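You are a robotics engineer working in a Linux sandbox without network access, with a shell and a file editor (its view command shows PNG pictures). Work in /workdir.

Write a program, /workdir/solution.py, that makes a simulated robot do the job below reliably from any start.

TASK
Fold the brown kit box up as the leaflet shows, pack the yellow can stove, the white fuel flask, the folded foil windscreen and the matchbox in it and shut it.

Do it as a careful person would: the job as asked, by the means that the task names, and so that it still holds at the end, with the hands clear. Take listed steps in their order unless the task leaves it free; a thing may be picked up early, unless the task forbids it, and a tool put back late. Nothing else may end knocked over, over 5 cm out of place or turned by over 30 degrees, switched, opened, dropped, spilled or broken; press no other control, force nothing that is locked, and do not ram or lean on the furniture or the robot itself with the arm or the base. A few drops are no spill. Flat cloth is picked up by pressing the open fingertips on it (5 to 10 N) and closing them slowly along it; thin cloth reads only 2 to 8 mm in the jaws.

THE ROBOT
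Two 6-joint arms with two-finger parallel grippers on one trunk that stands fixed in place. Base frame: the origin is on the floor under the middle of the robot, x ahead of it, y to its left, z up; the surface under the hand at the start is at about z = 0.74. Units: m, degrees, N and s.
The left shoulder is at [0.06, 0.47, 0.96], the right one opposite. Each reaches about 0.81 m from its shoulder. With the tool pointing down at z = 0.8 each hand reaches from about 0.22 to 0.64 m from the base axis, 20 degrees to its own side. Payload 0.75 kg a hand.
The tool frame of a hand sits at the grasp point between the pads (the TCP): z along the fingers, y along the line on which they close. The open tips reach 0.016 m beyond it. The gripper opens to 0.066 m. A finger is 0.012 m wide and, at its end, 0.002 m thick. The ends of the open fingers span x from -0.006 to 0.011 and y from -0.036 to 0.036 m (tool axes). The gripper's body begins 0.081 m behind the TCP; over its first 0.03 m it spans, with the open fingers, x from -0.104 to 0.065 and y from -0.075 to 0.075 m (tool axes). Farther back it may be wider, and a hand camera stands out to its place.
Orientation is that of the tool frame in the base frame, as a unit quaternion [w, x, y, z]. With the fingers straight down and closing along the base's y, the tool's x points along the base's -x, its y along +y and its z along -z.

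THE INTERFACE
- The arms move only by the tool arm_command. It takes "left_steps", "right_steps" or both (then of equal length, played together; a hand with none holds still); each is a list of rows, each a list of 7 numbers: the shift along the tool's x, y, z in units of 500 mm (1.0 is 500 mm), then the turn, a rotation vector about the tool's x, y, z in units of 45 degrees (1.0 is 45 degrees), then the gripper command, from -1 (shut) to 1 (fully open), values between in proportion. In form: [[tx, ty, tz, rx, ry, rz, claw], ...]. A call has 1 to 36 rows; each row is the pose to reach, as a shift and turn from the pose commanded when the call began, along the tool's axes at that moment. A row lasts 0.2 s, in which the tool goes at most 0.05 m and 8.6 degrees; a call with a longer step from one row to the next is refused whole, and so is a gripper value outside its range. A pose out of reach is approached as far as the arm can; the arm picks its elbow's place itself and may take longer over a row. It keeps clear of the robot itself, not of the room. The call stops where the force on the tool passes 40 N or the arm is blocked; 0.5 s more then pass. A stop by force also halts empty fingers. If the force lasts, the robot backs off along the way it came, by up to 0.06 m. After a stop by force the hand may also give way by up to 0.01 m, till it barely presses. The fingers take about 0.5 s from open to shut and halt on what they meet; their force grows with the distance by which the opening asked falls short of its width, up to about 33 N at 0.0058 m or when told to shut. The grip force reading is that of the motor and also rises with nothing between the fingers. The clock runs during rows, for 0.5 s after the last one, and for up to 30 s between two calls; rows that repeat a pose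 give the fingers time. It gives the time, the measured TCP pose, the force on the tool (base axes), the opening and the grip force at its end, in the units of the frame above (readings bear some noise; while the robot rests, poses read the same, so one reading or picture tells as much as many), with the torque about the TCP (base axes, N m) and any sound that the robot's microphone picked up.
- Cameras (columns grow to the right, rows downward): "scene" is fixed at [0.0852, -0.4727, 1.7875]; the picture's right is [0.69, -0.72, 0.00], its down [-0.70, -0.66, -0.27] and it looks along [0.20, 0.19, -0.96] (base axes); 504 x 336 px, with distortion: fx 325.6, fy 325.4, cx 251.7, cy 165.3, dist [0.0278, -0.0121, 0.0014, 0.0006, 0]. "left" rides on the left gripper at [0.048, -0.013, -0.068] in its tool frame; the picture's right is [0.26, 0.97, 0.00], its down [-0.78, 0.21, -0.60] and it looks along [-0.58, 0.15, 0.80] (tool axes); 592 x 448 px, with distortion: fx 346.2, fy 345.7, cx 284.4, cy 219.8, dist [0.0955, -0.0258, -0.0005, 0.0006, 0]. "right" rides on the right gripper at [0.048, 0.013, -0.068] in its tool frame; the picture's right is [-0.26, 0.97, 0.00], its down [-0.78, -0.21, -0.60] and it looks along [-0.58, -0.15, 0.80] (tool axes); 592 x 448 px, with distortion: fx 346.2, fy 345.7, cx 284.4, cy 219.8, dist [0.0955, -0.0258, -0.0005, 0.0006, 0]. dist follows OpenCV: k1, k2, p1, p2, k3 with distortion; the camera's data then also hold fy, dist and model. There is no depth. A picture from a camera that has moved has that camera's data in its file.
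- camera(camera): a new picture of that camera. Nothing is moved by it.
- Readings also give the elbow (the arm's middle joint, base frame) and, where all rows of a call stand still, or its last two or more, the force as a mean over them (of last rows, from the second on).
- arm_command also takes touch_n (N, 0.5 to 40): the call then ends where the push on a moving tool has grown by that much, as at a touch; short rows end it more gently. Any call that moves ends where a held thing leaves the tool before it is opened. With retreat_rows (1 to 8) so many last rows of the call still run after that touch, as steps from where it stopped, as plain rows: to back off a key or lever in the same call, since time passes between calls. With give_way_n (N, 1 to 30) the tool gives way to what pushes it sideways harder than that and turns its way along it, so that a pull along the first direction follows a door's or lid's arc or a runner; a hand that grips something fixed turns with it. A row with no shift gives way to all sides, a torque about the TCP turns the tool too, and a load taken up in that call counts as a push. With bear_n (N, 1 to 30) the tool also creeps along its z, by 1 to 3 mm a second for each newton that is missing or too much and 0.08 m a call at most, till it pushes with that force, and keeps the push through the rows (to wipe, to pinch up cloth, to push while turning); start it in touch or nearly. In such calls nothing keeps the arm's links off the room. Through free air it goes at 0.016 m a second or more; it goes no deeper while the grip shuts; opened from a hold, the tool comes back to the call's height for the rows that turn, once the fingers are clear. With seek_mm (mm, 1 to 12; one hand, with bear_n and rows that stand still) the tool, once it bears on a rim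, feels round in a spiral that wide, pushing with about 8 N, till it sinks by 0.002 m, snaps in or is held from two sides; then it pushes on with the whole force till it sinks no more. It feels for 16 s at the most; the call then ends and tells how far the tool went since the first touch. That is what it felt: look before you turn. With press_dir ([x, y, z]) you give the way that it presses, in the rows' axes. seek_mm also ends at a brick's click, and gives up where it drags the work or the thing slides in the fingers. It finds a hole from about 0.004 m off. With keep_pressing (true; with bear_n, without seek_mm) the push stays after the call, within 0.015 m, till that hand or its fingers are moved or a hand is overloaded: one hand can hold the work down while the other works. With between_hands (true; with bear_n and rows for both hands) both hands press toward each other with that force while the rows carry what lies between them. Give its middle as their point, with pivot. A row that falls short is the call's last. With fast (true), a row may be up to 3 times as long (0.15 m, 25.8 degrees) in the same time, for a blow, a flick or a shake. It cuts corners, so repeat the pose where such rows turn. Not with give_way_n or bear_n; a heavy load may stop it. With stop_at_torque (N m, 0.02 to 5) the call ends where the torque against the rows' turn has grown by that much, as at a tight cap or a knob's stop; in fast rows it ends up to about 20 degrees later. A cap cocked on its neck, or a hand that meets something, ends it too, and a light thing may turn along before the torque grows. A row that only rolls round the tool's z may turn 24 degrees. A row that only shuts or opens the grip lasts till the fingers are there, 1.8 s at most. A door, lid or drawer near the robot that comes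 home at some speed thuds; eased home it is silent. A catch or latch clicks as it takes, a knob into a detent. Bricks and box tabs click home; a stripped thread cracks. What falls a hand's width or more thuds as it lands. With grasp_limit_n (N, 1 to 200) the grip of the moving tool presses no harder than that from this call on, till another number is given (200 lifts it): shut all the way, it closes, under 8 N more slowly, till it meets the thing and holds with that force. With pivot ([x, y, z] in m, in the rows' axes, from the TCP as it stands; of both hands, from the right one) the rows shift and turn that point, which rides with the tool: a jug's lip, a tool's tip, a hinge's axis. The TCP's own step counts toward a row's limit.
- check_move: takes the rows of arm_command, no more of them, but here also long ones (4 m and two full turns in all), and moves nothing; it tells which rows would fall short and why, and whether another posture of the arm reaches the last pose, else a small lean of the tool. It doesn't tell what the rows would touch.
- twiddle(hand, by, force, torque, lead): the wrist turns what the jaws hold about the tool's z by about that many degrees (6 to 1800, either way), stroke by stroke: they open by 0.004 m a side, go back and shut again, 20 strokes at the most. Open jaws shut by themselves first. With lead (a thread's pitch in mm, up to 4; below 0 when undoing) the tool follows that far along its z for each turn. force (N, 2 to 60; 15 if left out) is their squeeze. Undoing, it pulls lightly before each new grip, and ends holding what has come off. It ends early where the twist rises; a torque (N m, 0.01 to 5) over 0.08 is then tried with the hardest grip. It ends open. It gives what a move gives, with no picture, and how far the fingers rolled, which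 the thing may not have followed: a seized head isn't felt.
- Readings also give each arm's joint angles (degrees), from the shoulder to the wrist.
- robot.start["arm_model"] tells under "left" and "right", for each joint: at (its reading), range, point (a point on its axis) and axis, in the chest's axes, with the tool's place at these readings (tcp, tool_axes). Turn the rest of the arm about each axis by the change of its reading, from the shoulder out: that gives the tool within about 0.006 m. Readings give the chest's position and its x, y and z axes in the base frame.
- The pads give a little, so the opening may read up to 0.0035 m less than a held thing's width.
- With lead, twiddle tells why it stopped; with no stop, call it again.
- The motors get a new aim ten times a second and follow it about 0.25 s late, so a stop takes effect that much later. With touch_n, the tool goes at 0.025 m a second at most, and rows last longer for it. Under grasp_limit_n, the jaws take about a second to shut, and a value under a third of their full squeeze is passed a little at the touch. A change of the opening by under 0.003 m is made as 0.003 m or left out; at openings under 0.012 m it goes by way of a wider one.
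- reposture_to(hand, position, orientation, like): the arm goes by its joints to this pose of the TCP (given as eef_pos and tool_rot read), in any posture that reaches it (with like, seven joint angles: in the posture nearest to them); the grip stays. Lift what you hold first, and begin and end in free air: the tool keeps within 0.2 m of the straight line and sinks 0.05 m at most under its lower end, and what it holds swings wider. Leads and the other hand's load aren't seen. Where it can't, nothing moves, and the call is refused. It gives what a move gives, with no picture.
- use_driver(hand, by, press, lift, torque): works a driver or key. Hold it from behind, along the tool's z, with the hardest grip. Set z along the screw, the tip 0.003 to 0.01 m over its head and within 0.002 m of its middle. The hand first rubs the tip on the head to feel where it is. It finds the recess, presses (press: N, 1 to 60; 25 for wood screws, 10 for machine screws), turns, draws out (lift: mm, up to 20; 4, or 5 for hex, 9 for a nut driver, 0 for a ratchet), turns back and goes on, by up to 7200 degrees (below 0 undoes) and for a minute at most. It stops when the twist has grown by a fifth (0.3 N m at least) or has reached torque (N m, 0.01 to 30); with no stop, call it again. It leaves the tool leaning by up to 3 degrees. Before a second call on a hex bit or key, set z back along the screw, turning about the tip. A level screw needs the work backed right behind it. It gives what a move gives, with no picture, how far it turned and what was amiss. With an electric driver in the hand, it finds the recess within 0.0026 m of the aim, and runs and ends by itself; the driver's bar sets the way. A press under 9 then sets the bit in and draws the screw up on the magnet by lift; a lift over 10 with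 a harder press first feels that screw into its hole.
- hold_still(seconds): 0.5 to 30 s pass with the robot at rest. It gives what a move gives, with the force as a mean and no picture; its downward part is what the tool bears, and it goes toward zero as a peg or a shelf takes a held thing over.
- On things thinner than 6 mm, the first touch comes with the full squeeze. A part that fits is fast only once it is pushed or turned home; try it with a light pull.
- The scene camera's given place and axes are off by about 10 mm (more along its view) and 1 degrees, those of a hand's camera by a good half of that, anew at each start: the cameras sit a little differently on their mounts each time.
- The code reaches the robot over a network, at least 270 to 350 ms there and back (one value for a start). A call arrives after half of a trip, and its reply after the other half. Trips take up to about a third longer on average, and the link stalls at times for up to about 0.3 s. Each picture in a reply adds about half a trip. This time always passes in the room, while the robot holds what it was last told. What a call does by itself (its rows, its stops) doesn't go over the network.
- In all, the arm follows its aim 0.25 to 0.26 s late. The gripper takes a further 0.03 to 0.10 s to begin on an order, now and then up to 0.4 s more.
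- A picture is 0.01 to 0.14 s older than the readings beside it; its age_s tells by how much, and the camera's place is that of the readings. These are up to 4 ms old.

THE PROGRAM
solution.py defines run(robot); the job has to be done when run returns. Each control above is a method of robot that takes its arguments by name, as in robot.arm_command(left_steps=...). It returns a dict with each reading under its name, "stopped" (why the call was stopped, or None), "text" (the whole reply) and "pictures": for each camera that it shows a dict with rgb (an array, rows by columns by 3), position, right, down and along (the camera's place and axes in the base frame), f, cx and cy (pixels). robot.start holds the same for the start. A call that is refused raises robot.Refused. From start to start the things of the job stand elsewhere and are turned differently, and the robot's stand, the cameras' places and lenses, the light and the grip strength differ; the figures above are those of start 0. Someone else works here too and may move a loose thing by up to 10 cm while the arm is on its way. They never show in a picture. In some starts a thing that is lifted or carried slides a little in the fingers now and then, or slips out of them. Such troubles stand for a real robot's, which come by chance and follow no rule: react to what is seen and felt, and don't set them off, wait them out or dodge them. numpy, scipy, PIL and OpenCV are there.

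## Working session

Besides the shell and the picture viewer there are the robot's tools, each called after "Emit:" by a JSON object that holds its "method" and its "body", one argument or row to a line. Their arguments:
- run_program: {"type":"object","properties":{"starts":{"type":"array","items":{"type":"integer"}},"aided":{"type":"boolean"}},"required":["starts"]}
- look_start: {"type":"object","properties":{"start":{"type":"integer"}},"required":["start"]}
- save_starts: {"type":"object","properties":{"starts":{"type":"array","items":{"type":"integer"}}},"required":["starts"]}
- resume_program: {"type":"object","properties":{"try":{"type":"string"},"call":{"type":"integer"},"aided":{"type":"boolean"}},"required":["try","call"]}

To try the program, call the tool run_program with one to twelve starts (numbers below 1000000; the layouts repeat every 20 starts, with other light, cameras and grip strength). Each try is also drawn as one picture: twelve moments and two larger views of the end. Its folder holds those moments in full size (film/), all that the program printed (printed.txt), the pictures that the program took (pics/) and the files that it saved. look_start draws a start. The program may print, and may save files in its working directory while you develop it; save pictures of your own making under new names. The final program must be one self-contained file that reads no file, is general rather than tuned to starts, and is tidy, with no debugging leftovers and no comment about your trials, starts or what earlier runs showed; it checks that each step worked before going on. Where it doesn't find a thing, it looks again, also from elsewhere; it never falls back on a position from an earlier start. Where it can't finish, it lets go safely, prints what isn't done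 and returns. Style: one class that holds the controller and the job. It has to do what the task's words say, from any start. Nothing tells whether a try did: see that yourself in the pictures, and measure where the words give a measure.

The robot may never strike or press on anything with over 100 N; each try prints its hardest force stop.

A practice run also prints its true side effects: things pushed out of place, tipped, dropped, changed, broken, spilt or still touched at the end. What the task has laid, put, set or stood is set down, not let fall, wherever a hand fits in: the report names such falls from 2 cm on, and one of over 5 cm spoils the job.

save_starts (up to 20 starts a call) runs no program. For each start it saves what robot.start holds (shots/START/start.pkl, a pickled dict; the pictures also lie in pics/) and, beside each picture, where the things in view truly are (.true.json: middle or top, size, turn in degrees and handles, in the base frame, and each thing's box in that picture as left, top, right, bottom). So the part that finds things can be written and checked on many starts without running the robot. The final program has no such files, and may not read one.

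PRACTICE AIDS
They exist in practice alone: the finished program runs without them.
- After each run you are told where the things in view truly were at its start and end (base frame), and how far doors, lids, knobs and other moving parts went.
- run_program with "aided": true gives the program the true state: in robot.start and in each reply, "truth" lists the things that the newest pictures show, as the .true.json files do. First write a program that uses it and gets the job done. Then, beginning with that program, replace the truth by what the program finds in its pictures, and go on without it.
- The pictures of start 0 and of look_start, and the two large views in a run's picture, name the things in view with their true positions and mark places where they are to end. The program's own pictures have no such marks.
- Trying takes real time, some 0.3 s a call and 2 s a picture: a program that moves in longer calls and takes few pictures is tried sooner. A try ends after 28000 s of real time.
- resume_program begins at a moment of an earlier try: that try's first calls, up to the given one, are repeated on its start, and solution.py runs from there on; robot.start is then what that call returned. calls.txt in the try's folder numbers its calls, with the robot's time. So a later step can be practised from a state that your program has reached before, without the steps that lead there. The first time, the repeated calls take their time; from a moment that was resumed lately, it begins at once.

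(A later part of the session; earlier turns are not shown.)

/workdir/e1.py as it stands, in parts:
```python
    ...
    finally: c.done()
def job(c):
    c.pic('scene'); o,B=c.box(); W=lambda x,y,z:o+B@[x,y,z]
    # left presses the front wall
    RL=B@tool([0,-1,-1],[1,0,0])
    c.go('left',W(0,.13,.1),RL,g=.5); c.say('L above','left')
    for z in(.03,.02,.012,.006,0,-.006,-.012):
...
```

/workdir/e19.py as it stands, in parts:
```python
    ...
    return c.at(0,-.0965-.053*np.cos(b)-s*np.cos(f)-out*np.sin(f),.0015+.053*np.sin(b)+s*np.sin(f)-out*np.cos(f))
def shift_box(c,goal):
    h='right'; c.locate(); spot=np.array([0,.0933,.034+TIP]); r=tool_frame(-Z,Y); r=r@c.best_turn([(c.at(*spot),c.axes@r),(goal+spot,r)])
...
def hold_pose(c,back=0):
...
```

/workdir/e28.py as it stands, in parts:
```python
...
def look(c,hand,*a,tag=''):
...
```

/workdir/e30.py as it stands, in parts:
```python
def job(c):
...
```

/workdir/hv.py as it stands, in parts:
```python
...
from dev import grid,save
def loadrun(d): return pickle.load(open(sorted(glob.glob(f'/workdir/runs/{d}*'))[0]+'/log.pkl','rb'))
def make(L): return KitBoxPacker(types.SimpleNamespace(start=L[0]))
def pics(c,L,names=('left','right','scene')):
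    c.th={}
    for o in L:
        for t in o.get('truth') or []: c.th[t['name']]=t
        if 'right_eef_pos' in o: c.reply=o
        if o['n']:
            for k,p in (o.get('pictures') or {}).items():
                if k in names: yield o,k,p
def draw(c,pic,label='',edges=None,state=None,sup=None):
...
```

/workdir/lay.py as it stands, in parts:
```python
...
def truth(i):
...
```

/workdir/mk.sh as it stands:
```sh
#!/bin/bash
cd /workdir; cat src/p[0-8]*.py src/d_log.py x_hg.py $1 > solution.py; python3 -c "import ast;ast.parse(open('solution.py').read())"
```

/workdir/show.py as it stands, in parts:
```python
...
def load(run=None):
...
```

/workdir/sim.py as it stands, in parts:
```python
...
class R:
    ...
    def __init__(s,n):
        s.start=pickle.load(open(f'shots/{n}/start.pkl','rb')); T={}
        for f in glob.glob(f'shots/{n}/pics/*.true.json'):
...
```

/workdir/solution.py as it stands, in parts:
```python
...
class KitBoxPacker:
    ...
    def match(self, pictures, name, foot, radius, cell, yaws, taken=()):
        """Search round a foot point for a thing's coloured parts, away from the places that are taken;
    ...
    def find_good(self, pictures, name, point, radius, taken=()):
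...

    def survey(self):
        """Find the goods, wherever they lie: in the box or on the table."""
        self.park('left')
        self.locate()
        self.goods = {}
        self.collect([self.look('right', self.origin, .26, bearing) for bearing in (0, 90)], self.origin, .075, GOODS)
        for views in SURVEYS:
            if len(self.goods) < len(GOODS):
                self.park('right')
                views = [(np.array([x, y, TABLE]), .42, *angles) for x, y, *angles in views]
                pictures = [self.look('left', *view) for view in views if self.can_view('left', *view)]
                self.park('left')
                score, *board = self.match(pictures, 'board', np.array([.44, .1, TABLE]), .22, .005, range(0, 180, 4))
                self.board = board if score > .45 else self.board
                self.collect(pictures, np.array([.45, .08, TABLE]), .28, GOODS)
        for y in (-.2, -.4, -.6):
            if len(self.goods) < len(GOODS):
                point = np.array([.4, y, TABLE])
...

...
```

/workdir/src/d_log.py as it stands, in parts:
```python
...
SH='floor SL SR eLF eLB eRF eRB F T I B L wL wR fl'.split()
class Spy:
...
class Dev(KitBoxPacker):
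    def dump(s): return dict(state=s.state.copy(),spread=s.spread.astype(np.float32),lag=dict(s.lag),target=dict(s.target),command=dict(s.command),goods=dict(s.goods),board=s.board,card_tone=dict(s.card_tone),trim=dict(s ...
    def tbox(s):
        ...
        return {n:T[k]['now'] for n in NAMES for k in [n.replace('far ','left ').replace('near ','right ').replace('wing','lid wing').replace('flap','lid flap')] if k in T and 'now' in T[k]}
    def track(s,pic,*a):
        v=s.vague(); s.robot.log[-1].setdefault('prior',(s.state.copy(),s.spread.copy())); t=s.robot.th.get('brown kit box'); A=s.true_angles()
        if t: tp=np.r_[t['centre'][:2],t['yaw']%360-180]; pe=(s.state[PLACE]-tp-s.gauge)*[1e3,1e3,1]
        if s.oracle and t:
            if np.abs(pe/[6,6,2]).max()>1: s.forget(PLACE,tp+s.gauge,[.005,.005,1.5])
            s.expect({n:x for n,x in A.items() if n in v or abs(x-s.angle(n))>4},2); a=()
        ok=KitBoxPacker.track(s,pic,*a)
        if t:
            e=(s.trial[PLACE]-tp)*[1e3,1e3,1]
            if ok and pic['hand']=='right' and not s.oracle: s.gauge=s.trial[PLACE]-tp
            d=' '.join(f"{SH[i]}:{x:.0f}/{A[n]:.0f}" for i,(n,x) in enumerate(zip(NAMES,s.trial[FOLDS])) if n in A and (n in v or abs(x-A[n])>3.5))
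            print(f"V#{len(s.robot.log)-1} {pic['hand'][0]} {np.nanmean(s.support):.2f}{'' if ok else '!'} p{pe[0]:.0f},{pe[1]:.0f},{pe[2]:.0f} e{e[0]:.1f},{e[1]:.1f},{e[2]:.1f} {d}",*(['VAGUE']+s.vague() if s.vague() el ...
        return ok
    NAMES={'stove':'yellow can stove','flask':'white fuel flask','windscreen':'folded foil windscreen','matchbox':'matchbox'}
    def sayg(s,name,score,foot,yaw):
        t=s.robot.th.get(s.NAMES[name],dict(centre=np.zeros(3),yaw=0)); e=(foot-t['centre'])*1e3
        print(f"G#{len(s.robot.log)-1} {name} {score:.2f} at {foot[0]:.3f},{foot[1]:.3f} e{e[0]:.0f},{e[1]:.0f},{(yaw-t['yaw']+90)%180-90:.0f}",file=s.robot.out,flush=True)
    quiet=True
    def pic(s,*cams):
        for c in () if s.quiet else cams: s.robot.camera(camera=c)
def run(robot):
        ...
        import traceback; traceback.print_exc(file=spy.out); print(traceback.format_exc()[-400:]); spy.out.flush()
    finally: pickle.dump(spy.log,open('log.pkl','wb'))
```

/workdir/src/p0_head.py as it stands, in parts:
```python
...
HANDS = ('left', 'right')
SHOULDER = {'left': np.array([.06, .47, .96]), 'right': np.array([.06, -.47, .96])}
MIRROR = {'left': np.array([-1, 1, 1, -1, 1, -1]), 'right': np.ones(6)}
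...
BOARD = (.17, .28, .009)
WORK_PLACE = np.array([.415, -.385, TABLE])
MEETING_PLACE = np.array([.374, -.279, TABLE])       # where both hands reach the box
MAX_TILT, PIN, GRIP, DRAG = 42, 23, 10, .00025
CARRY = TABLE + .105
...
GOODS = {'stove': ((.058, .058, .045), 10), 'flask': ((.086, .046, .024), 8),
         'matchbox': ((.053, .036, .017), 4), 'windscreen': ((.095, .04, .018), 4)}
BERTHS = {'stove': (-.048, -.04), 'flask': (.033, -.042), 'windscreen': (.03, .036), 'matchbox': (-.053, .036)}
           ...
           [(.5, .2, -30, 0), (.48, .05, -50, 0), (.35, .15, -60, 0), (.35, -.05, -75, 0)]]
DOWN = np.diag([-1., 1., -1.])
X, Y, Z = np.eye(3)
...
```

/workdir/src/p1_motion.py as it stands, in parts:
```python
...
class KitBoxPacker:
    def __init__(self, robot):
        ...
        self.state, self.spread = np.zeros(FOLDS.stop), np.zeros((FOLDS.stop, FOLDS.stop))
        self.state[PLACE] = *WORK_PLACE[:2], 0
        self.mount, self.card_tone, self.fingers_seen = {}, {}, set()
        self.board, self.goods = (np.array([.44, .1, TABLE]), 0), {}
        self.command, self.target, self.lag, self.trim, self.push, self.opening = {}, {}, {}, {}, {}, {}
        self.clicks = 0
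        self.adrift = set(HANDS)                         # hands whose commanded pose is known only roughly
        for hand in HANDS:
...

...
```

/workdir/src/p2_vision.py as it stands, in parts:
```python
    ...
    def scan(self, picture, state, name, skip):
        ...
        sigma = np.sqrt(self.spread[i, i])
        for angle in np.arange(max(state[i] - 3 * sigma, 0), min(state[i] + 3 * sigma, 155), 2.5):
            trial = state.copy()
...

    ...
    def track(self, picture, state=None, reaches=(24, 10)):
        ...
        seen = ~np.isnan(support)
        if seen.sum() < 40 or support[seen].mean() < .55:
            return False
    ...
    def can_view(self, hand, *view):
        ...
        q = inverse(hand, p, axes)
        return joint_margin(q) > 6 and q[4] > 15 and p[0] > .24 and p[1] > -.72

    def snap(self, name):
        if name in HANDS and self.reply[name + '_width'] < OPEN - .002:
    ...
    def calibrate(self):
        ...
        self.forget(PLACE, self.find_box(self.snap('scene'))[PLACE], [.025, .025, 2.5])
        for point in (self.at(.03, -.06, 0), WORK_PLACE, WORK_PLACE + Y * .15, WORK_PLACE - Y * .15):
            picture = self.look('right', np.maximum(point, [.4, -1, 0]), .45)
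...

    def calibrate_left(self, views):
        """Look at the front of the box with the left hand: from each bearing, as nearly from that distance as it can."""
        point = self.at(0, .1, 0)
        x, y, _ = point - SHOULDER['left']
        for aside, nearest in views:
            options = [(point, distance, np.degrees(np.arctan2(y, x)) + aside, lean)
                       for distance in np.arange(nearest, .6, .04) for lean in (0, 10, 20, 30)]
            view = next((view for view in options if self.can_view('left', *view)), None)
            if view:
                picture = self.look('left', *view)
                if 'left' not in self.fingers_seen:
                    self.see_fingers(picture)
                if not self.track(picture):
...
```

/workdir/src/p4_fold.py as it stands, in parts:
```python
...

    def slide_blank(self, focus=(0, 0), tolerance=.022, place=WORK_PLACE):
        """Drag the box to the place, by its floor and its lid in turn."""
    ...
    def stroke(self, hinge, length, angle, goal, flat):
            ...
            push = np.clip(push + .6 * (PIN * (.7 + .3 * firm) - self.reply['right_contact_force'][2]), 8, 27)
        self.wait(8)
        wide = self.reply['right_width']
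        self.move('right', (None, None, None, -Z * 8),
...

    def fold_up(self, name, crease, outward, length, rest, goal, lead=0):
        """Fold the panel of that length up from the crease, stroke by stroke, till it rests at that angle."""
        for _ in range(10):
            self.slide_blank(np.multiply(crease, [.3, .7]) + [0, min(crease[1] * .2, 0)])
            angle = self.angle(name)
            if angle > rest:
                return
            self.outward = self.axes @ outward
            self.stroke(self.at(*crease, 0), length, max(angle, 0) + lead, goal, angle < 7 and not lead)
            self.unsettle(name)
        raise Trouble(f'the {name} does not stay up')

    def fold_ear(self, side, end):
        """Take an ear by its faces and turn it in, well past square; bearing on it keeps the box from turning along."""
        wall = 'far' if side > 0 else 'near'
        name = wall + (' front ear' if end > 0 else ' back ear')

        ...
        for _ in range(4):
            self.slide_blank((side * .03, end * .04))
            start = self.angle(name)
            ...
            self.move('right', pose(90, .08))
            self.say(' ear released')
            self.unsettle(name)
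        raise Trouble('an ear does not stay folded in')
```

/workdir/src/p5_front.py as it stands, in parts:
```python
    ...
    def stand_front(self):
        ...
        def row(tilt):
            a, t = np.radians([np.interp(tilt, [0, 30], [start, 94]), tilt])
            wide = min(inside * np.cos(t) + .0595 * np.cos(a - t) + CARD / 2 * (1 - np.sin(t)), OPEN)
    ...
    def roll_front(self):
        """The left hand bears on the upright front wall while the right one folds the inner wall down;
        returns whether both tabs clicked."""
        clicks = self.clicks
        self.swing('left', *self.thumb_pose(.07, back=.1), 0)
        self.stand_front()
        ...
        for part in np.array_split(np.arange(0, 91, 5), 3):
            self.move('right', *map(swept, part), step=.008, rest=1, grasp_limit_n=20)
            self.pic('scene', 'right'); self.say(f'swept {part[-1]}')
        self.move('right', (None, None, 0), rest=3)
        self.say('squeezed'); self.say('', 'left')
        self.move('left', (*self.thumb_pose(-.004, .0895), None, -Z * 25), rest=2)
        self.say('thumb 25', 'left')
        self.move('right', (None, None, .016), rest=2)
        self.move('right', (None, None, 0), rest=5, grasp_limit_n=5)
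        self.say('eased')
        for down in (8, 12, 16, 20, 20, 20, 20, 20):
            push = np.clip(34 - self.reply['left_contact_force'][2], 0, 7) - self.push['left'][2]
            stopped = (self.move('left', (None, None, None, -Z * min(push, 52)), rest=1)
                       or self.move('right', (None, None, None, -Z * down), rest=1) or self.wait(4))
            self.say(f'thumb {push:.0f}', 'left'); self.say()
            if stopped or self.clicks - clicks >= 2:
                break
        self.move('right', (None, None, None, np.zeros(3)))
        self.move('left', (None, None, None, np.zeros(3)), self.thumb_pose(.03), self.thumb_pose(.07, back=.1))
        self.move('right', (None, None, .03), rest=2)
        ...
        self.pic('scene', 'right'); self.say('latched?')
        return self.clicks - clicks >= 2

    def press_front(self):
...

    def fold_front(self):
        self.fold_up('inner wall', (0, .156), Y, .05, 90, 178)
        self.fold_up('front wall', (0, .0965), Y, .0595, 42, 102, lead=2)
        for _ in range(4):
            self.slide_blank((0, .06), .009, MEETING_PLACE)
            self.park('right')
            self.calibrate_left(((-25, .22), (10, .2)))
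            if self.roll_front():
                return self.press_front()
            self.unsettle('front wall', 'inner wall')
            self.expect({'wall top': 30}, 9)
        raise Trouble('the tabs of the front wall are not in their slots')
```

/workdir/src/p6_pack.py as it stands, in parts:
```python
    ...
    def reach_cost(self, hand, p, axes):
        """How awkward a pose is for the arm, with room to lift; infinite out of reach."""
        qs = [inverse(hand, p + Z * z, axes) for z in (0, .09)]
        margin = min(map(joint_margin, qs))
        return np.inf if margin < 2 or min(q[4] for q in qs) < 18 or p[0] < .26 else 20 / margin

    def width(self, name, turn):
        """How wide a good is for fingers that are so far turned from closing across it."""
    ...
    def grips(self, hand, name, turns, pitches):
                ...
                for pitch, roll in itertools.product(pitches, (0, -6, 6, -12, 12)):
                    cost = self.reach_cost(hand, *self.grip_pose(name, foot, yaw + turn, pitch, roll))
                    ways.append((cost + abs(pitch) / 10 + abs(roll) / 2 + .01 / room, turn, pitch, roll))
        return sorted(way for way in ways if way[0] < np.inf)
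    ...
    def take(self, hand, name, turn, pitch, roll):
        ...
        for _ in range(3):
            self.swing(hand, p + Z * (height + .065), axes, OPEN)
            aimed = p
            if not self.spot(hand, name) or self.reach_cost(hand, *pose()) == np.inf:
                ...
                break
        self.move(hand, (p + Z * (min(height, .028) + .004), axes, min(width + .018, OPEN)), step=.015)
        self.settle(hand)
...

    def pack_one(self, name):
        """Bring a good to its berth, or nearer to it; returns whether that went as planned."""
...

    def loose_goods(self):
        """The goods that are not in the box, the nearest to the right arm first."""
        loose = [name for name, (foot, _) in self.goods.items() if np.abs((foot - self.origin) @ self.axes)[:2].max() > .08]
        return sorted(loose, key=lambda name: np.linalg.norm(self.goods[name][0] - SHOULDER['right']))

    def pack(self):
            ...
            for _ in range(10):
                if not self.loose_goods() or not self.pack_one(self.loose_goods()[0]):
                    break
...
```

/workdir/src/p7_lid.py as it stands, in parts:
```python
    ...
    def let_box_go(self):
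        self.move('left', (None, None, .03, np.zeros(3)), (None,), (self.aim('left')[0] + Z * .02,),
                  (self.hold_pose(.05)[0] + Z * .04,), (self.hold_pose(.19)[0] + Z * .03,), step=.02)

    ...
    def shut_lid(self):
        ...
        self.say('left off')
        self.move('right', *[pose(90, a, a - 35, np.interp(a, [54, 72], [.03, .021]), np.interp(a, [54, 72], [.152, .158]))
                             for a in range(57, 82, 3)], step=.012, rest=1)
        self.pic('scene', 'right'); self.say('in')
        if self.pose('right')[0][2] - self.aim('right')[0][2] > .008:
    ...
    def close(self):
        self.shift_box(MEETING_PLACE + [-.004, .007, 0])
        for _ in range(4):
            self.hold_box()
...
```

```bash
cd /workdir && cp -r src src_101 && cat > ed.py <<'E'
def sub(f,a,b,n=1):
    f='/workdir/src/'+[x for x in __import__('os').listdir('/workdir/src') if x.startswith(f)][0]
    s=open(f).read(); assert s.count(a)>=1,(f,a); open(f,'w').write(s.replace(a,b) if n==0 else s.replace(a,b,n))
def meth(f,name,new):
    """replace a method"""
    import re
    f='/workdir/src/'+[x for x in __import__('os').listdir('/workdir/src') if x.startswith(f)][0]
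    s=open(f).read(); a=s.index(f'    def {name}('); m=re.search(r'\n\n    (def |# --|@)',s[a:]); b=a+m.start()+1 if m else len(s)
    new=new.strip('\n')+'\n' if new else ''
    open(f,'w').write(s[:a]+new+(s[b:] if new else s[b+1:]))
E
python3 - <<'E'
from ed import *
sub('p0_h',"""WORK_PLACE = np.array([.415, -.385, TABLE])
MEETING_PLACE = np.array([.374, -.279, TABLE])       # where both hands reach the box
""","""# where the box lies (x, y, yaw) for work on its walls, on its lid, and with both hands
WALL_PLACE, LID_PLACE, MEETING_PLACE = (.43, -.385, -4), (.4, -.385, 3), (.372, -.277, 0)
""")
sub('p0_h',"DOWN = np.diag","""BODY = np.array([[.06, 0, -.055], *itertools.product((-.104, -.05, 0, .065), (-.075, -.025, .025, .075), [-.081])])
DOWN = np.diag""")
sub('p1',"        self.state[PLACE] = *WORK_PLACE[:2], 0\n","        self.state[PLACE] = WALL_PLACE\n")
sub('p2',"for point in (self.at(.03, -.06, 0), WORK_PLACE, WORK_PLACE + Y * .15, WORK_PLACE - Y * .15):","for point in [self.at(.03, -.06, 0)] + [(.42, y, TABLE) for y in (-.38, -.23, -.53)]:")
sub('p2',"p[1] > -.72","p[1] > -.79")
sub('p2',"support[seen].mean() < .55","support[seen].mean() < .75")
sub('p2',"min(state[i] + 3 * sigma, 155)","min(state[i] + 3 * sigma, 108)")
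meth('p2','unsettle','''
    def unsettle(self, *names, sigma=30):
        """These panels may stand at any angle now."""
        self.expect({name: self.angle(name) for name in names}, sigma)
''')
meth('p2','locate','''
    def locate(self, focus=(0, 0), distance=.3, bearing=0):
        """Look at the box till its place and all its angles are known."""
        self.doubt(PLACE, [.008, .008, 2.5])
        sigma = np.where(self.state[FOLDS] > 8, 3, .5) * (np.arange(len(NAMES)) > 0)
        self.doubt(FOLDS, sigma * (np.diag(self.spread)[FOLDS] < sigma ** 2))
        found = False
        for share, farther, turn in ((1, 0, bearing), (.6, .04, bearing / 2 + 30), (.5, .04, -60), (.4, .1, 70), (.4, .1, 0)):
            view = self.at(*np.multiply(focus, share), 0), distance + farther, turn
            if self.can_view('right', *view):
                found = self.follow(self.look('right', *view)) or found
                if found and not self.vague():
                    return
        if not found:
            self.state[PLACE] = self.find_box(self.snap('scene'))[PLACE]
            if not self.follow(self.look('right', np.maximum(self.at(0, -.05, 0), [.4, -1, 0]), .42), search=True):
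                raise Trouble('the box is not to be seen')
        self.unsettle(*self.vague(), sigma=8)
''')
meth('p4','slide_blank','''
    def place_box(self, place, tolerances, *view):
        """Look at the box and move it till its floor and its lid are within their tolerances of the place."""
        spots = np.array([[0, 0, CARD + TIP], [0, -.25, CARD + TIP]])
        for attempt in range(8):
            self.locate(*view)
            shifts = np.array([[*place[:2], TABLE] + rot(Z, place[2]) @ spot - self.at(*spot) for spot in spots])
            misses = np.linalg.norm(shifts, axis=1)
            if (misses < np.multiply(tolerances, 1 + attempt // 4)).all():
                return
            if self.angle('far side') > 80 and 'far side' in self.folded:
                self.shift_box(place)
            else:
                i = int(misses[1] > misses[0] + .005)
                self.drag_box(spots[i], shifts[i], (spots[i] - spots[1 - i])[1])
        raise Trouble('the box does not slide to where it can be worked on')

    def drag_box(self, spot, shift, lever):
        """Drag the blank by pressing on a spot that lies so far ahead of the one about which it should turn."""
        p = self.at(*spot)
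        turn = np.degrees(np.arcsin(np.clip(-shift @ self.axes[:, 0] / lever, -.6, .6)))
        axes = DOWN @ self.best_turn([(p, DOWN)])
        self.go_over(p, axes, 0)
        goal = p + shift + Z * self.press(p, axes, 15)
        self.move('right', (goal, rot(Z, turn) @ axes), step=.012, turn=3, rest=1)
        miss = (goal - self.pose('right')[0]) * [1, 1, 0]
        if np.linalg.norm(miss) > .006:
            self.move('right', (self.aim('right')[0] + miss,), step=.006, rest=1)
        self.say('slid')
        yaw = self.state[PLACE][2] + turn * .4
        self.state[PLACE] = *(self.pose('right')[0] - rot(Z, yaw) @ spot)[:2], yaw
        self.doubt(PLACE, np.array([.2, .2, 70]) * np.linalg.norm(shift))
        self.move('right', (self.pose('right')[0], None, None, np.zeros(3)), (goal + Z * .1,))

    def shift_box(self, place):
        """Slide the box by its far wall."""
        spot, r = np.array([.098, -.02, .034 + TIP]), tool_frame(-Z, X)
        p, goal, axes = self.at(*spot), [*place[:2], TABLE] + rot(Z, place[2]) @ spot, rot(Z, place[2])
        r = r @ self.best_turn([(p, self.axes @ r), (goal, axes @ r)])
        self.go_over(p, self.axes @ r, .03)
        self.move('right', (p + Z * .03,), (p, self.axes @ r))
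        self.move('right', (None, None, 0), grasp_limit_n=20, rest=2)
        self.move('right', (None, None, None, -Z * 3), (goal, axes @ r), step=.012, turn=3, rest=1)
        self.move('right', (None, None, .03, np.zeros(3)), (None,), (None,), (goal + Z * .07,))
        self.say('shifted')
        self.forget(PLACE, place, [.004, .004, 3])
''')
sub('p4',"        self.wait(8)\n        wide = self.reply","        self.wait(8 if angle > 90 else 4)\n        wide = self.reply")
meth('p4','fold_up','''
    def fold_up(self, name, crease, outward, length, rest, goal, lead=0):
        """Fold the panel of that length up from the crease, stroke by stroke, till it rests at about that angle."""
        place = (LID_PLACE, (.05, .028)) if PANELS[name][0] == 'lid' else (WALL_PLACE, (.03, .045))
        view = (crease[0], crease[1] * .75) if outward[0] else (0, crease[1] + min(outward[1], 0) * .05), .3, -90 * outward[0]
        for _ in range(14):
            self.place_box(*place, *view)
            angle = self.angle(name)
            if angle > rest:
                return self.folded.add(name)
            rest -= 1.5 * (angle > rest - 15)
            self.outward = self.axes @ outward
            self.stroke(self.at(*crease, 0), length, max(angle, 0) + lead, goal, angle < 7 and not lead)
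            self.expect({name: min(angle * 1.6 + 12, rest + 2)}, 25)
        raise Trouble(f'the {name} does not stay up')
''')
sub('p1',"        self.clicks = 0\n","        self.clicks, self.folded = 0, set()\n")
sub('p4',"self.slide_blank((side * .03, end * .04))","self.place_box(WALL_PLACE, (.035, .05), (side * .03 + .02, end * .08))")
sub('p4',"""            self.say(' ear released')
            self.unsettle(name)""","""            self.say(' ear released')
            self.expect({name: 82}, 30)""")
sub('p5',"[start, 94]","[start, 91]")
sub('p5',"""        self.move('right', (None, None, .016), rest=2)
        self.move('right', (None, None, 0), rest=5, grasp_limit_n=5)
        self.say('eased')
        for down in (8, 12, 16, 20, 20, 20, 20, 20):
            push = np.clip(34 - self.reply['left_contact_force'][2], 0, 7) - self.push['left'][2]
            stopped = (self.move('left', (None, None, None, -Z * min(push, 52)), rest=1)
                       or self.move('right', (None, None, None, -Z * down), rest=1) or self.wait(4))
""","""        for down, grip in ((8, 12), (12, 12), (16, 12), (20, 20), (20, 5), (20, 30), (24, 12), (24, 5), (24, 20)):
            push = np.clip(34 - self.reply['left_contact_force'][2], 0, 7) - self.push['left'][2]
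            stopped = (self.move('left', (None, None, None, -Z * min(push, 52)), rest=1)
                       or self.move('right', (None, None, 0, -Z * down), rest=1, grasp_limit_n=grip) or self.wait(3))
""")
sub('p5',"""            self.move('right', *map(swept, part), step=.008, rest=1, grasp_limit_n=20)
            self.pic('scene', 'right'); self.say(f'swept {part[-1]}')
        self.move('right', (None, None, 0), rest=3)
        self.say('squeezed'); self.say('', 'left')
""","""            stopped = self.move('right', *map(swept, part), step=.008, rest=1, grasp_limit_n=20)
            self.pic('scene', 'right'); self.say(f'swept {part[-1]}')
            if stopped or self.pose('right')[0][2] > self.aim('right')[0][2] + .015:
                return False
        self.move('right', (None, None, 0), rest=3)
        self.say('squeezed'); self.say('', 'left')
        return .005 < self.reply['right_width'] < .026

    def latch_front(self):
        \"\"\"With the inner wall squeezed to the front wall, press it down; returns whether both tabs clicked.\"\"\"
""")
sub('p5',"""        returns whether both tabs clicked.\"\"\"
        clicks = self.clicks
""","""        returns whether both walls are between its fingers.\"\"\"
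""")
sub('p5',"""            if stopped or self.clicks - clicks >= 2:
                break
        self.move('right', (None, None, None, np.zeros(3)))
""","""            if stopped or self.clicks >= 2:
                break

    def leave_front(self):
        self.move('right', (None, None, None, np.zeros(3)))
""")
sub('p5',"; returns whether both tabs clicked."," till both tabs click.")
sub('p5',"        return self.clicks - clicks >= 2\n","")
meth('p5','fold_front','''
    def fold_front(self):
        self.fold_up('inner wall', (0, .156), Y, .05, 90, 178)
        self.fold_up('front wall', (0, .0965), Y, .0595, 42, 102, lead=2)
        for attempt in range(6):
            self.place_box(MEETING_PLACE, (.009, .018), (0, .09))
            if attempt % 3 == 0:
                self.park('right')
                self.calibrate_left(((-25, .22), (10, .2)))
            self.clicks = 0
            if self.roll_front():
                self.latch_front()
            self.leave_front()
            if self.clicks >= 2:
                return self.press_front()
            self.expect({'front wall': 55, 'wall top': 25}, 7)
            self.expect({'inner wall': 85}, 15)
        raise Trouble('the tabs of the front wall are not in their slots')
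''')
meth('p7','shift_box','')
sub('p7',"        self.shift_box(MEETING_PLACE + [-.004, .007, 0])\n","        self.place_box(MEETING_PLACE, (.012, .02))\n")
sub('p7',"(self.hold_pose(.19)[0] + Z * .03,), step=.02)","(self.hold_pose(.12)[0] + Z * .04,), step=.02)")
sub('p7',"""        self.move('right', *[pose(90, a, a - 35, np.interp(a, [54, 72], [.03, .021]), np.interp(a, [54, 72], [.152, .158]))
                             for a in range(57, 82, 3)], step=.012, rest=1)
""","""        way = [pose(90, a, a - 35, np.interp(a, [54, 72], [.03, .021]), np.interp(a, [54, 72], [.152, .158]))
               for a in (*range(57, 82, 3), 81)]
        self.play({'right': self.line('right', way, .012, 6),
                   'left': self.line('left', [(self.aim('left')[0] + [0, .2, .06],)], .04, 6)})
""")
# ---- goods
meth('p3','survey','''
    def survey(self):
        """Find the goods, wherever they lie: in the box or on the table."""
        self.park('left')
        self.locate()
        handled, self.goods = bool(self.goods), {}
        if handled:
            self.collect('right', [(self.origin, .26, bearing) for bearing in (90, 0)], self.origin, .075)
        for views in SURVEYS:
            views = [(np.array([x, y, TABLE]), .42, *angles) for x, y, *angles in views]
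            self.collect('left', views, np.array([.45, .08, TABLE]), .28)
        for point in np.array([[.4, y, TABLE] for y in (-.2, -.4, -.6)]):
            self.collect('right', [(point, .4, bearing) for bearing in (0, 70)], point, .2)
        for name in GOODS:
            if name not in self.goods:
                raise Trouble(f'the {name} is not to be seen')
''')
meth('p3','collect','''
    def collect(self, hand, views, point, radius):
        """Search these views for the goods not yet found; a doubtful match is looked at from nearer."""
        missing = [name for name in GOODS if name not in self.goods]
        if not missing:
            return
        self.park(OTHER[hand])
        pictures = [self.look(hand, *view) for view in views if self.can_view(hand, *view)]
        if hand == 'left':
            score, *board = self.match(pictures, 'board', np.array([.44, .1, TABLE]), .22, .005, range(0, 180, 4))
            self.board = board if score > .55 else self.board
        for name in missing:
            taken = [foot for foot, _ in self.goods.values()]
            for _ in range(3):
                score, foot, yaw = self.find_good(pictures, name, point, radius, taken)
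                self.sayg(name, score, foot, yaw)
                view = self.near_view(hand, foot, 0, .24)
                if .22 < score < .5 and view:
                    score, foot, yaw = self.find_good([self.look(hand, *view)], name, foot, .03, taken)
                    self.sayg(name, score, foot, yaw)
                if score > .48:
                    self.goods[name] = foot, yaw
                    break
                taken.append(foot)
''')
sub('p0_h',"SHOULDER = {","OTHER = {'left': 'right', 'right': 'left'}\nSHOULDER = {")
meth('p2','calibrate_left','''
    def calibrate_left(self, views):
        """Look at the front of the box with the left hand."""
        for view in filter(None, [self.near_view('left', self.at(0, .1, 0), *view) for view in views]):
            picture = self.look('left', *view)
            if 'left' not in self.fingers_seen:
                self.see_fingers(picture)
            if not self.track(picture):
                self.track(picture, self.find_box(picture), (40, 24, 10))
        if 'left' not in self.card_tone:
            raise Trouble('the left hand does not see the box')
''')
sub('p2',"    def snap(self, name):",'''    def near_view(self, hand, point, aside, nearest):
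        """A view of the point, turned so far aside from the arm's direction, as nearly from that distance as can be."""
        x, y, _ = point - SHOULDER[hand]
        options = [(point, distance, np.degrees(np.arctan2(y, x)) + aside, lean)
                   for distance in np.arange(nearest, .6, .04) for lean in (0, 10, 20, 30, -20)]
        return next((view for view in options if self.can_view(hand, *view)), None)

    def snap(self, name):''')
sub('p6',"""                    cost = self.reach_cost(hand, *self.grip_pose(name, foot, yaw + turn, pitch, roll))
""","""                    cost = self.grip_cost(hand, name, foot, yaw + turn, pitch, roll)
""")
sub('p6',"    def width(self, name, turn):",'''    def grip_cost(self, hand, name, *grip):
        """As reach_cost; infinite, too, where the gripper's body would touch the board or another good."""
        p, axes = self.grip_pose(name, *grip)
        for point in p + BODY @ axes.T:
            if point[2] < TABLE + BOARD[2] + .012 or any(
                    point[2] < foot[2] + GOODS[other][0][2] + .008 and self.gap(other, point) < .03
                    for other, (foot, _) in self.goods.items() if other != name):
                return np.inf
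        return self.reach_cost(hand, p, axes)

    def width(self, name, turn):''')
sub('p6',"""            self.swing(hand, p + Z * (height + .065), axes, OPEN)
""","""            self.swing(hand, self.goods[name][0] + Z * height - axes @ [-.022, 0, .095], axes, OPEN)
""")
sub('p6',"(min(height, .028) + .004)","(min(height, .028) + .007)")
sub('p6',"""        qs = [inverse(hand, p + Z * z, axes) for z in (0, .09)]
        margin = min(map(joint_margin, qs))
        return np.inf if margin < 2 or min(q[4] for q in qs) < 18 or p[0] < .26 else 20 / margin""",
"""        places = p, p + Z * .08, p - axes @ [-.022, 0, .095]
        qs = [inverse(hand, place, axes) for place in places]
        margin = min(map(joint_margin, qs))
        return np.inf if margin < 2 or min(q[4] for q in qs) < 18 or np.min(places, 0)[0] < .26 else 20 / margin""")
sub('p6',"with room to lift;","with room to look and to lift;")
meth('p6','relay','''
    def relay_plan(self, name):
        """The cost, hand, grip and place of the best way to bring a good to where the right hand reaches it well."""
        def second_cost(spot, yaw):
            return min(self.grip_cost('right', name, spot, yaw + turn, 0) for turn in (0, 180))

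        places = [(second_cost(spot, yaw), spot, yaw) for spot in self.free_spots(name) for yaw in range(0, 360, 30)
                  if self.finger_room(name, spot, yaw, self.width(name, 0)) > .008]
        plans = [(cost + second + self.grip_cost(hand, name, spot, yaw + turn, pitch),
                  hand, (name, turn, pitch, roll), (name, spot, yaw, turn, pitch)) for hand in HANDS
                 for cost, turn, pitch, roll in self.grips(hand, name, range(0, 360, 90), range(-40, 41, 5))[:8]
                 for second, spot, yaw in places if second < np.inf]
        return min(plans, key=lambda plan: plan[0], default=(np.inf, None, None, None))
''')
meth('p6','pack_one','''
    def pack_one(self):
        """Bring a good to its berth, or else nearer to the right arm; returns whether that went as planned."""
        ways = [(*way, name) for name in self.loose_goods() for way in self.grips('right', name, (0, 180), (-10, 0, 10))]
        if ways:
            _, turn, pitch, roll, name = min(ways)
            self.park('left')
            self.locate()
            foot, along = self.at(*BERTHS[name], CARD), self.state[PLACE][2]
            yaw = min((along, along + 180), key=lambda yaw: self.reach_cost('right', *self.grip_pose(name, foot, yaw, pitch)))
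            return self.take('right', name, turn, pitch, roll) and self.put('right', name, foot, yaw, 0, pitch)
        cost, hand, grip, place = min(map(self.relay_plan, self.loose_goods()), key=lambda plan: plan[0])
        if cost == np.inf:
            raise Trouble('out of reach: ' + ', '.join(self.loose_goods()))
        self.park(OTHER[hand])
        return self.take(hand, *grip) and self.put(hand, *place)
''')
meth('p6','loose_goods','''
    def loose_goods(self):
        return [name for name, (foot, _) in self.goods.items() if np.abs((foot - self.origin) @ self.axes)[:2].max() > .08]
''')
sub('p6',"self.pack_one(self.loose_goods()[0])","self.pack_one()")
E
cat > t14.py <<'E'
from hv import *
from lay import truth
N={'stove':'yellow can stove','flask':'white fuel flask','windscreen':'folded foil windscreen','matchbox':'matchbox'}
class P(KitBoxPacker):
    def park(s,h): pass
    def locate(s): pass
    def take(s,h,n,t,p,r): s.txt+=f' {h[0]}:{n[0]}({t},{p},{r})'; return True
    def put(s,h,n,f,y,t,p):
        s.goods[n]=f,y
        if s.reach_cost(h,*s.grip_pose(n,f,y+t,p))==np.inf: s.txt+='UNREACH'
        return True
rng=np.random.default_rng(1)
for n in range(20):
    T=truth(n); c=P(types.SimpleNamespace(start=pickle.load(open(f'shots/{n}/start.pkl','rb')))); c.state[PLACE]=LID_PLACE; c.txt=''; t0=time.time()
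    c.goods={k:(np.array([*T[v]['centre'][:2],.749])+float(sys.argv[1])*np.array([1,-.5,0]),T[v]['yaw']) for k,v in N.items()}; c.board=c.goods['flask'][0]*[1,1,0]+Z*TABLE,c.goods['flask'][1]
    try:
        for i in range(12):
            if c.loose_goods(): c.pack_one()
    except Trouble as e: c.txt+=' TROUBLE '+str(e)
    print(n,f'{time.time()-t0:.0f}s',c.txt)
E
python3 t14.py 0.012
```

```text
0 1s  r:w(0,0,0) r:f(180,10,0) r:s(30,-10,0)UNREACH l:m(90,5,0) r:m(180,0,0)
1 4s  l:s(45,0,0) r:s(180,0,0) l:m(180,0,0) r:m(180,0,0) l:f(180,0,0) r:f(180,0,0) r:w(180,30,0) r:w(0,0,0)
2 1s  r:s(120,10,0) r:m(0,10,0) l:f(180,-5,0) r:f(180,0,0) l:w(180,-10,0) r:w(180,0,0)
3 1s  r:s(150,0,0) r:m(0,10,0) l:f(180,-15,0) r:f(180,0,0) l:w(0,20,0) r:w(0,0,0)
4 1s  r:m(0,0,0) r:s(75,10,6) l:w(0,0,0) r:w(0,0,0) l:f(0,15,0) r:f(180,0,0)
5 2s  r:s(60,10,-12) l:m(0,0,0) r:m(0,0,0) l:f(180,-10,0) r:f(180,0,0) l:w(0,15,0) r:w(180,0,0)
6 7s  l:w(180,0,0) r:w(180,0,0) l:f(180,0,0) r:f(180,0,0) l:m(90,0,0) r:m(0,0,0) l:s(300,0,0) r:s(75,0,0)
7 7s  l:m(90,0,0) r:m(0,0,0) l:f(180,-15,0) r:f(180,0,0) l:w(180,-15,0) r:w(180,0,0) l:s(180,-20,0) r:s(165,0,0)
8 1s  r:w(180,0,0) r:f(180,10,0) r:s(195,10,-12) l:m(0,0,0) r:m(0,0,0)
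9 4s  l:s(45,-5,0) r:s(0,0,0) l:w(0,-5,0) r:w(0,0,0) l:f(0,-10,0) r:f(0,0,0) l:m(90,25,0) r:m(180,0,0)
10 1s  r:s(135,10,0) r:m(180,-10,0) l:f(180,-10,0) r:f(180,0,0) l:w(180,-10,0) r:w(180,0,0)
11 2s  r:s(75,10,-12) l:m(0,0,0) r:m(0,0,0) l:f(180,0,0) r:f(180,0,0) l:w(0,0,0) r:w(0,0,0)
12 5s  l:w(180,5,0) r:w(180,0,0) l:s(60,-35,0) r:s(345,0,0) l:f(180,30,0) r:f(180,0,0) r:m(90,-40,-12) r:m(180,0,0)
13 5s  l:w(180,0,0) r:w(0,0,0) l:f(180,0,0) r:f(0,0,0) l:s(210,10,0) r:s(255,0,0) l:m(180,30,0) r:m(180,0,0)
14 4s  l:s(135,0,0) r:s(180,0,0) l:m(180,0,0) r:m(180,0,0) l:f(0,0,0) r:f(0,0,0) l:w(0,10,0) r:w(180,0,0)
15 4s  l:s(45,0,0) r:s(180,0,0) l:m(180,0,0) r:m(180,0,0) l:f(180,0,0) r:f(180,0,0) l:w(180,10,0) r:w(0,0,0)
16 3s  r:w(180,10,0) l:m(270,0,0) r:m(180,0,0) l:s(75,0,0) r:s(90,-10,0)UNREACH l:f(0,-10,0) r:f(0,10,0)
17 1s  r:s(150,0,0) r:m(0,10,0) l:f(0,20,0) r:f(0,0,0) l:w(0,35,0) r:w(0,0,0)
18 0s  r:s(45,0,0) r:m(180,0,0) r:f(180,10,6) l:w(180,-30,0) r:w(180,0,0)
19 6s  l:w(180,0,0) r:w(180,0,0) l:f(180,0,0) r:f(180,0,0) l:s(180,0,0) r:s(210,0,0) l:m(90,0,0) r:m(0,0,0)
```

```bash
cd /workdir && python3 - <<'E'
from ed import *
meth('p6','grips','''
    def grips(self, hand, name, turns, pitches, rolls):
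        """The ways in which the hand can take the good: (cost, turn, pitch, roll), the best first.
        A good that lies a little askew between the fingers is turned square as they close."""
        (foot, yaw), ways = self.goods[name], []
        for turn in range(0, 360, 15) if name == 'stove' else turns:
            room = self.finger_room(name, foot, yaw + turn, self.width(name, turn))
            if self.width(name, turn) < OPEN - .005 and room > .003:
                for pitch, roll in itertools.product(pitches, rolls):
                    cost = self.grip_cost(hand, name, foot, yaw + turn, pitch, roll) + 2 * (turn % 90 > 0 and name != 'stove')
                    ways.append((cost + abs(pitch) / 10 + abs(roll) / 2 + .01 / room, turn, pitch, roll))
        return sorted(way for way in ways if way[0] < np.inf)
''')
sub('p6',"self.grips(hand, name, range(0, 360, 90), range(-40, 41, 5))[:8]","self.grips(hand, name, turns, range(-50, 51, 5), (0, -6, 6))[:8]")
sub('p6',"        places = [(second_cost","        turns = [0, 90, 180, 270, -15, 15, 165, 195]\n        places = [(second_cost")
sub('p6',"""        ways = [(*way, name) for name in self.loose_goods() for way in self.grips('right', name, (0, 180), (-10, 0, 10))]
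        if ways:
            _, turn, pitch, roll, name = min(ways)
            self.park('left')
            self.locate()
            foot, along = self.at(*BERTHS[name], CARD), self.state[PLACE][2]
            yaw = min((along, along + 180), key=lambda yaw: self.reach_cost('right', *self.grip_pose(name, foot, yaw, pitch)))
            return self.take('right', name, turn, pitch, roll) and self.put('right', name, foot, yaw, 0, pitch)
""","""        def berth(name, flip):
            return name, self.at(*BERTHS[name], CARD), self.state[PLACE][2] + flip

        ways = [(cost + self.reach_cost('right', *self.grip_pose(*berth(name, flip), pitch)), name, turn, pitch, flip)
                for name in self.loose_goods() for flip in (0, 180)
                for cost, turn, pitch, _ in self.grips('right', name, (0, 180), (-10, 0, 10), [0])]
        if ways and min(ways)[0] < np.inf:
            _, name, turn, pitch, flip = min(ways)
            self.park('left')
            self.locate()
            return self.take('right', name, turn, pitch, 0) and self.put('right', *berth(name, flip), 0, pitch)
""")
sub('p6',"(name, spot, yaw, turn, pitch)) for hand","(name, spot, yaw, turn, pitch)) for hand")
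sub('p6',"        self.goods[name] = foot, yaw\n        return held","        self.goods[name] = foot, yaw + (turn + 45) % 90 - 45\n        return held")
s=open('src/d_log.py').read()
a=s.index("    def track(s,pic"); b=s.index("    NAMES={'stove'")
s=s[:a]+'''    def track(s,pic,*a):
        v=s.vague(); s.robot.log[-1].setdefault('prior',(s.state.copy(),s.spread.copy())); t=s.robot.th.get('brown kit box'); A=s.true_angles(); s.lastpic=pic; p0=s.state.copy()
        ok=KitBoxPacker.track(s,pic,*a); s.robot.log[-1]['post']=s.state.copy()
        tp=np.r_[t['centre'][:2],t['yaw']%360-180]+s.gauge if t else p0[PLACE]; pe=(p0[PLACE]-tp)*[1e3,1e3,1]; e=(s.trial[PLACE]-tp)*[1e3,1e3,1]
        if t and ok and pic['hand']=='right' and not s.oracle: s.gauge=s.gauge+s.trial[PLACE]-tp
        d=' '.join(f"{SH[i]}:{x:.0f}/{A.get(n,np.nan):.0f}" for i,(n,x) in enumerate(zip(NAMES,s.trial[FOLDS])) if n in v or abs(x-A.get(n,p0[FOLDS][i]))>3.5).replace('/nan','')
        print(f"V#{len(s.robot.log)-1} {pic['hand'][0]} {np.nanmean(s.support):.2f}{'' if ok else '!'} p{pe[0]:.0f},{pe[1]:.0f},{pe[2]:.0f} e{e[0]:.1f},{e[1]:.1f},{e[2]:.1f} {d}",*(['VAGUE']+s.vague() if s.vague() else []),file=s.robot.out,flush=True)
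        return ok
    def locate(s,*a,**k):
        try: KitBoxPacker.locate(s,*a,**k)
        except Trouble:
            if not (s.oracle and s.robot.th): raise
            print('WRONG lost',file=s.robot.out)
        t=s.robot.th.get('brown kit box')
        if s.oracle and t and any(x['name']=='brown kit box' for x in s.robot.last['truth']):
            tp=np.r_[t['centre'][:2],t['yaw']%360-180]+s.gauge
            if np.abs((s.state[PLACE]-tp)/[.006,.006,2]).max()>1: print('WRONG place',file=s.robot.out); s.forget(PLACE,tp,[.004,.004,1.5]); s.track(s.lastpic)
        bad={n:x for n,x in s.true_angles().items() if abs(x-s.angle(n))>12 and n not in('wall top','inner wall') and 'front ear' not in n or abs(x-s.angle(n))>25}
        if s.oracle and bad: print('WRONG',*bad,file=s.robot.out); s.expect(bad,2); s.track(s.lastpic)
'''+s[b:]
s=s.replace("    finally: pickle.dump(spy.log,open('log.pkl','wb'))","""    finally:
        P=[(o['n'],k,p.pop('rgb')) for o in spy.log for k,p in (o.get('pictures') or {}).items()]
        for i in range(0,len(P),40): pickle.dump(P[i:i+40],open(f'rgb{i//40}.pkl','wb'))
        pickle.dump(spy.log,open('log.pkl','wb'))""")
s=s.replace("gauge=s.gauge)","gauge=s.gauge,folded=set(s.folded))")
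open('src/d_log.py','w').write(s)
s=open('hv.py').read()
s=s.replace("def loadrun(d): return pickle.load(open(sorted(glob.glob(f'/workdir/runs/{d}*'))[0]+'/log.pkl','rb'))","""def loadrun(d):
    d=sorted(glob.glob(f'/workdir/runs/{d}*'))[0]; L=pickle.load(open(d+'/log.pkl','rb'))
    for f in glob.glob(d+'/rgb*.pkl'):
        for n,k,rgb in pickle.load(open(f,'rb')): L[n]['pictures'][k]['rgb']=rgb
    return L
def restore(c,L,n):
    for k,v in L[n]['snap'].items(): setattr(c,k,v.astype(float) if isinstance(v,np.ndarray) else v)
    c.reply=next(o for o in L[n::-1] if 'right_eef_pos' in o); c.fingers_seen=set(HANDS)
    if 'prior' in L[n]: c.state,c.spread=[a.copy() for a in L[n]['prior']]
    if L[n].get('pictures'): (k,p),=L[n]['pictures'].items(); return c.develop(p,k)""")
open('hv.py','w').write(s)
open('e31.py','w').write('''def job(c):
    c.tips=lambda t:None
    c.calibrate(); c.oracle=True
    c.place_box(LID_PLACE,(.04,.04)); c.say('STEP pack'); c.pack(); print('done')
''')
E
python3 t14.py 0.012 | cut -c1-130; python3 t14.py -0.012 | grep -c 'TROU\|UNRE'; ./mk.sh e31.py
```

```text
0 1s  r:w(0,-10,0) r:f(180,10,0) r:s(180,10,0) l:m(90,5,0) r:m(180,0,0)
1 5s  l:s(45,0,0) r:s(180,0,0) l:m(180,0,0) r:m(180,0,0) l:f(180,0,0) r:f(180,0,0) r:w(180,30,0) r:w(0,0,0)
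2 1s  r:s(120,10,0) r:m(0,10,0) l:f(180,-5,0) r:f(180,0,0) l:w(180,-10,0) r:w(180,0,0)
3 1s  r:s(150,0,0) r:m(0,10,0) l:f(180,-15,0) r:f(180,0,0) l:w(0,20,0) r:w(0,0,0)
4 4s  r:m(0,0,0) l:w(0,0,0) r:w(0,0,0) r:s(225,-20,0) r:s(15,0,0) l:f(0,15,0) r:f(180,0,0)
5 5s  l:m(90,0,0) r:m(0,0,0) l:f(180,-10,0) r:f(180,0,0) l:s(180,-10,0) r:s(165,0,0) l:w(0,15,0) r:w(180,0,0)
6 6s  l:w(180,0,0) r:w(180,0,0) l:f(180,0,0) r:f(180,0,0) l:m(90,0,0) r:m(0,0,0) l:s(300,0,0) r:s(75,0,0)
7 6s  l:m(90,0,0) r:m(0,0,0) l:f(180,-15,0) r:f(180,0,0) l:w(180,-15,0) r:w(180,0,0) l:s(180,-20,0) r:s(165,0,0)
8 2s  r:w(180,0,0) r:f(0,-10,0) l:s(180,0,0) r:s(195,0,0) l:m(0,0,0) r:m(0,0,0)
9 4s  l:s(45,-5,0) r:s(0,0,0) l:w(0,-5,0) r:w(0,0,0) l:f(0,-10,0) r:f(0,0,0) l:m(90,25,0) r:m(180,0,0)
10 1s  r:s(135,10,0) r:m(0,10,0) l:f(180,-10,0) r:f(180,0,0) l:w(180,-10,0) r:w(180,0,0)
11 4s  l:m(90,0,0) r:m(0,0,0) l:s(300,0,0) r:s(0,0,0) l:f(180,0,0) r:f(180,0,0) l:w(0,0,0) r:w(0,0,0)
12 4s  l:w(180,5,0) r:w(180,0,0) l:s(60,-35,0) r:s(345,0,0) l:f(195,25,0) r:f(0,0,0) TROUBLE out of reach: matchbox
13 5s  l:w(180,0,0) r:w(0,0,0) l:f(180,0,0) r:f(0,0,0) l:s(210,10,0) r:s(255,0,0) l:m(180,30,0) r:m(180,0,0)
14 4s  l:s(135,0,0) r:s(180,0,0) l:m(180,0,0) r:m(180,0,0) l:f(0,0,0) r:f(0,0,0) l:w(0,10,0) r:w(180,0,0)
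15 4s  l:s(45,0,0) r:s(180,0,0) l:m(180,0,0) r:m(180,0,0) l:f(180,0,0) r:f(180,0,0) l:w(180,10,0) r:w(0,0,0)
16 2s  r:w(180,10,0) l:m(270,0,0) r:m(180,0,0) l:s(75,0,0) r:s(300,10,0) l:f(0,-10,0) r:f(180,-10,0)
17 1s  r:s(150,0,0) r:m(0,10,0) l:f(0,20,0) r:f(0,0,0) l:w(0,35,0) r:w(0,0,0)
18 1s  r:s(45,0,0) r:m(180,0,0) l:f(180,-25,0) r:f(180,0,0) l:w(180,-30,0) r:w(180,0,0)
19 5s  l:w(180,0,0) r:w(180,0,0) l:f(180,0,0) r:f(180,0,0) l:s(180,0,0) r:s(210,0,0) l:m(90,0,0) r:m(0,0,0)
0
```

```bash
cd /workdir && python3 - <<'E'
from ed import *
sub('p6',"turns = [0, 90, 180, 270, -15, 15, 165, 195]","turns = [square + skew for square in range(0, 360, 90) for skew in (0, -15, 15)]")
E
sed -i 's/for n in range(20):/for n in eval(sys.argv[2]):/' t14.py; python3 t14.py 0.012 '[12]'; python3 t14.py 0.0 '[12]'; python3 t14.py 0.025 '[12,9,13,17]'; ./mk.sh e31.py
```

```text
12 5s  l:w(180,5,0) r:w(180,0,0) l:s(60,-35,0) r:s(345,0,0) l:f(195,25,0) r:f(0,0,0) r:m(75,-40,0) r:m(0,0,0)
12 5s  l:w(180,5,0) r:w(180,0,0) l:f(180,20,0) r:f(180,0,0) l:s(75,-30,0) r:s(345,0,0) r:m(75,-40,0) r:m(0,0,0)
12 5s  l:w(180,0,0) r:w(180,0,0) l:s(240,40,0) r:s(345,0,0) l:f(195,30,0) r:f(0,0,0) r:m(75,-40,-6) r:m(0,0,0)
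9 4s  l:s(30,-10,0) r:s(285,0,0) l:w(0,-10,0) r:w(0,0,0) l:f(0,-10,0) r:f(0,0,0) l:m(90,30,0) r:m(180,0,0)
13 5s  l:w(180,5,0) r:w(180,0,0) l:f(180,0,0) r:f(180,0,0) l:s(45,-15,0) r:s(315,0,0) l:m(180,35,0) r:m(180,0,0)
17 1s  r:s(150,0,0) r:m(0,10,0) l:f(0,25,0) r:f(0,0,0) l:w(180,-40,0) r:w(0,0,0)
```

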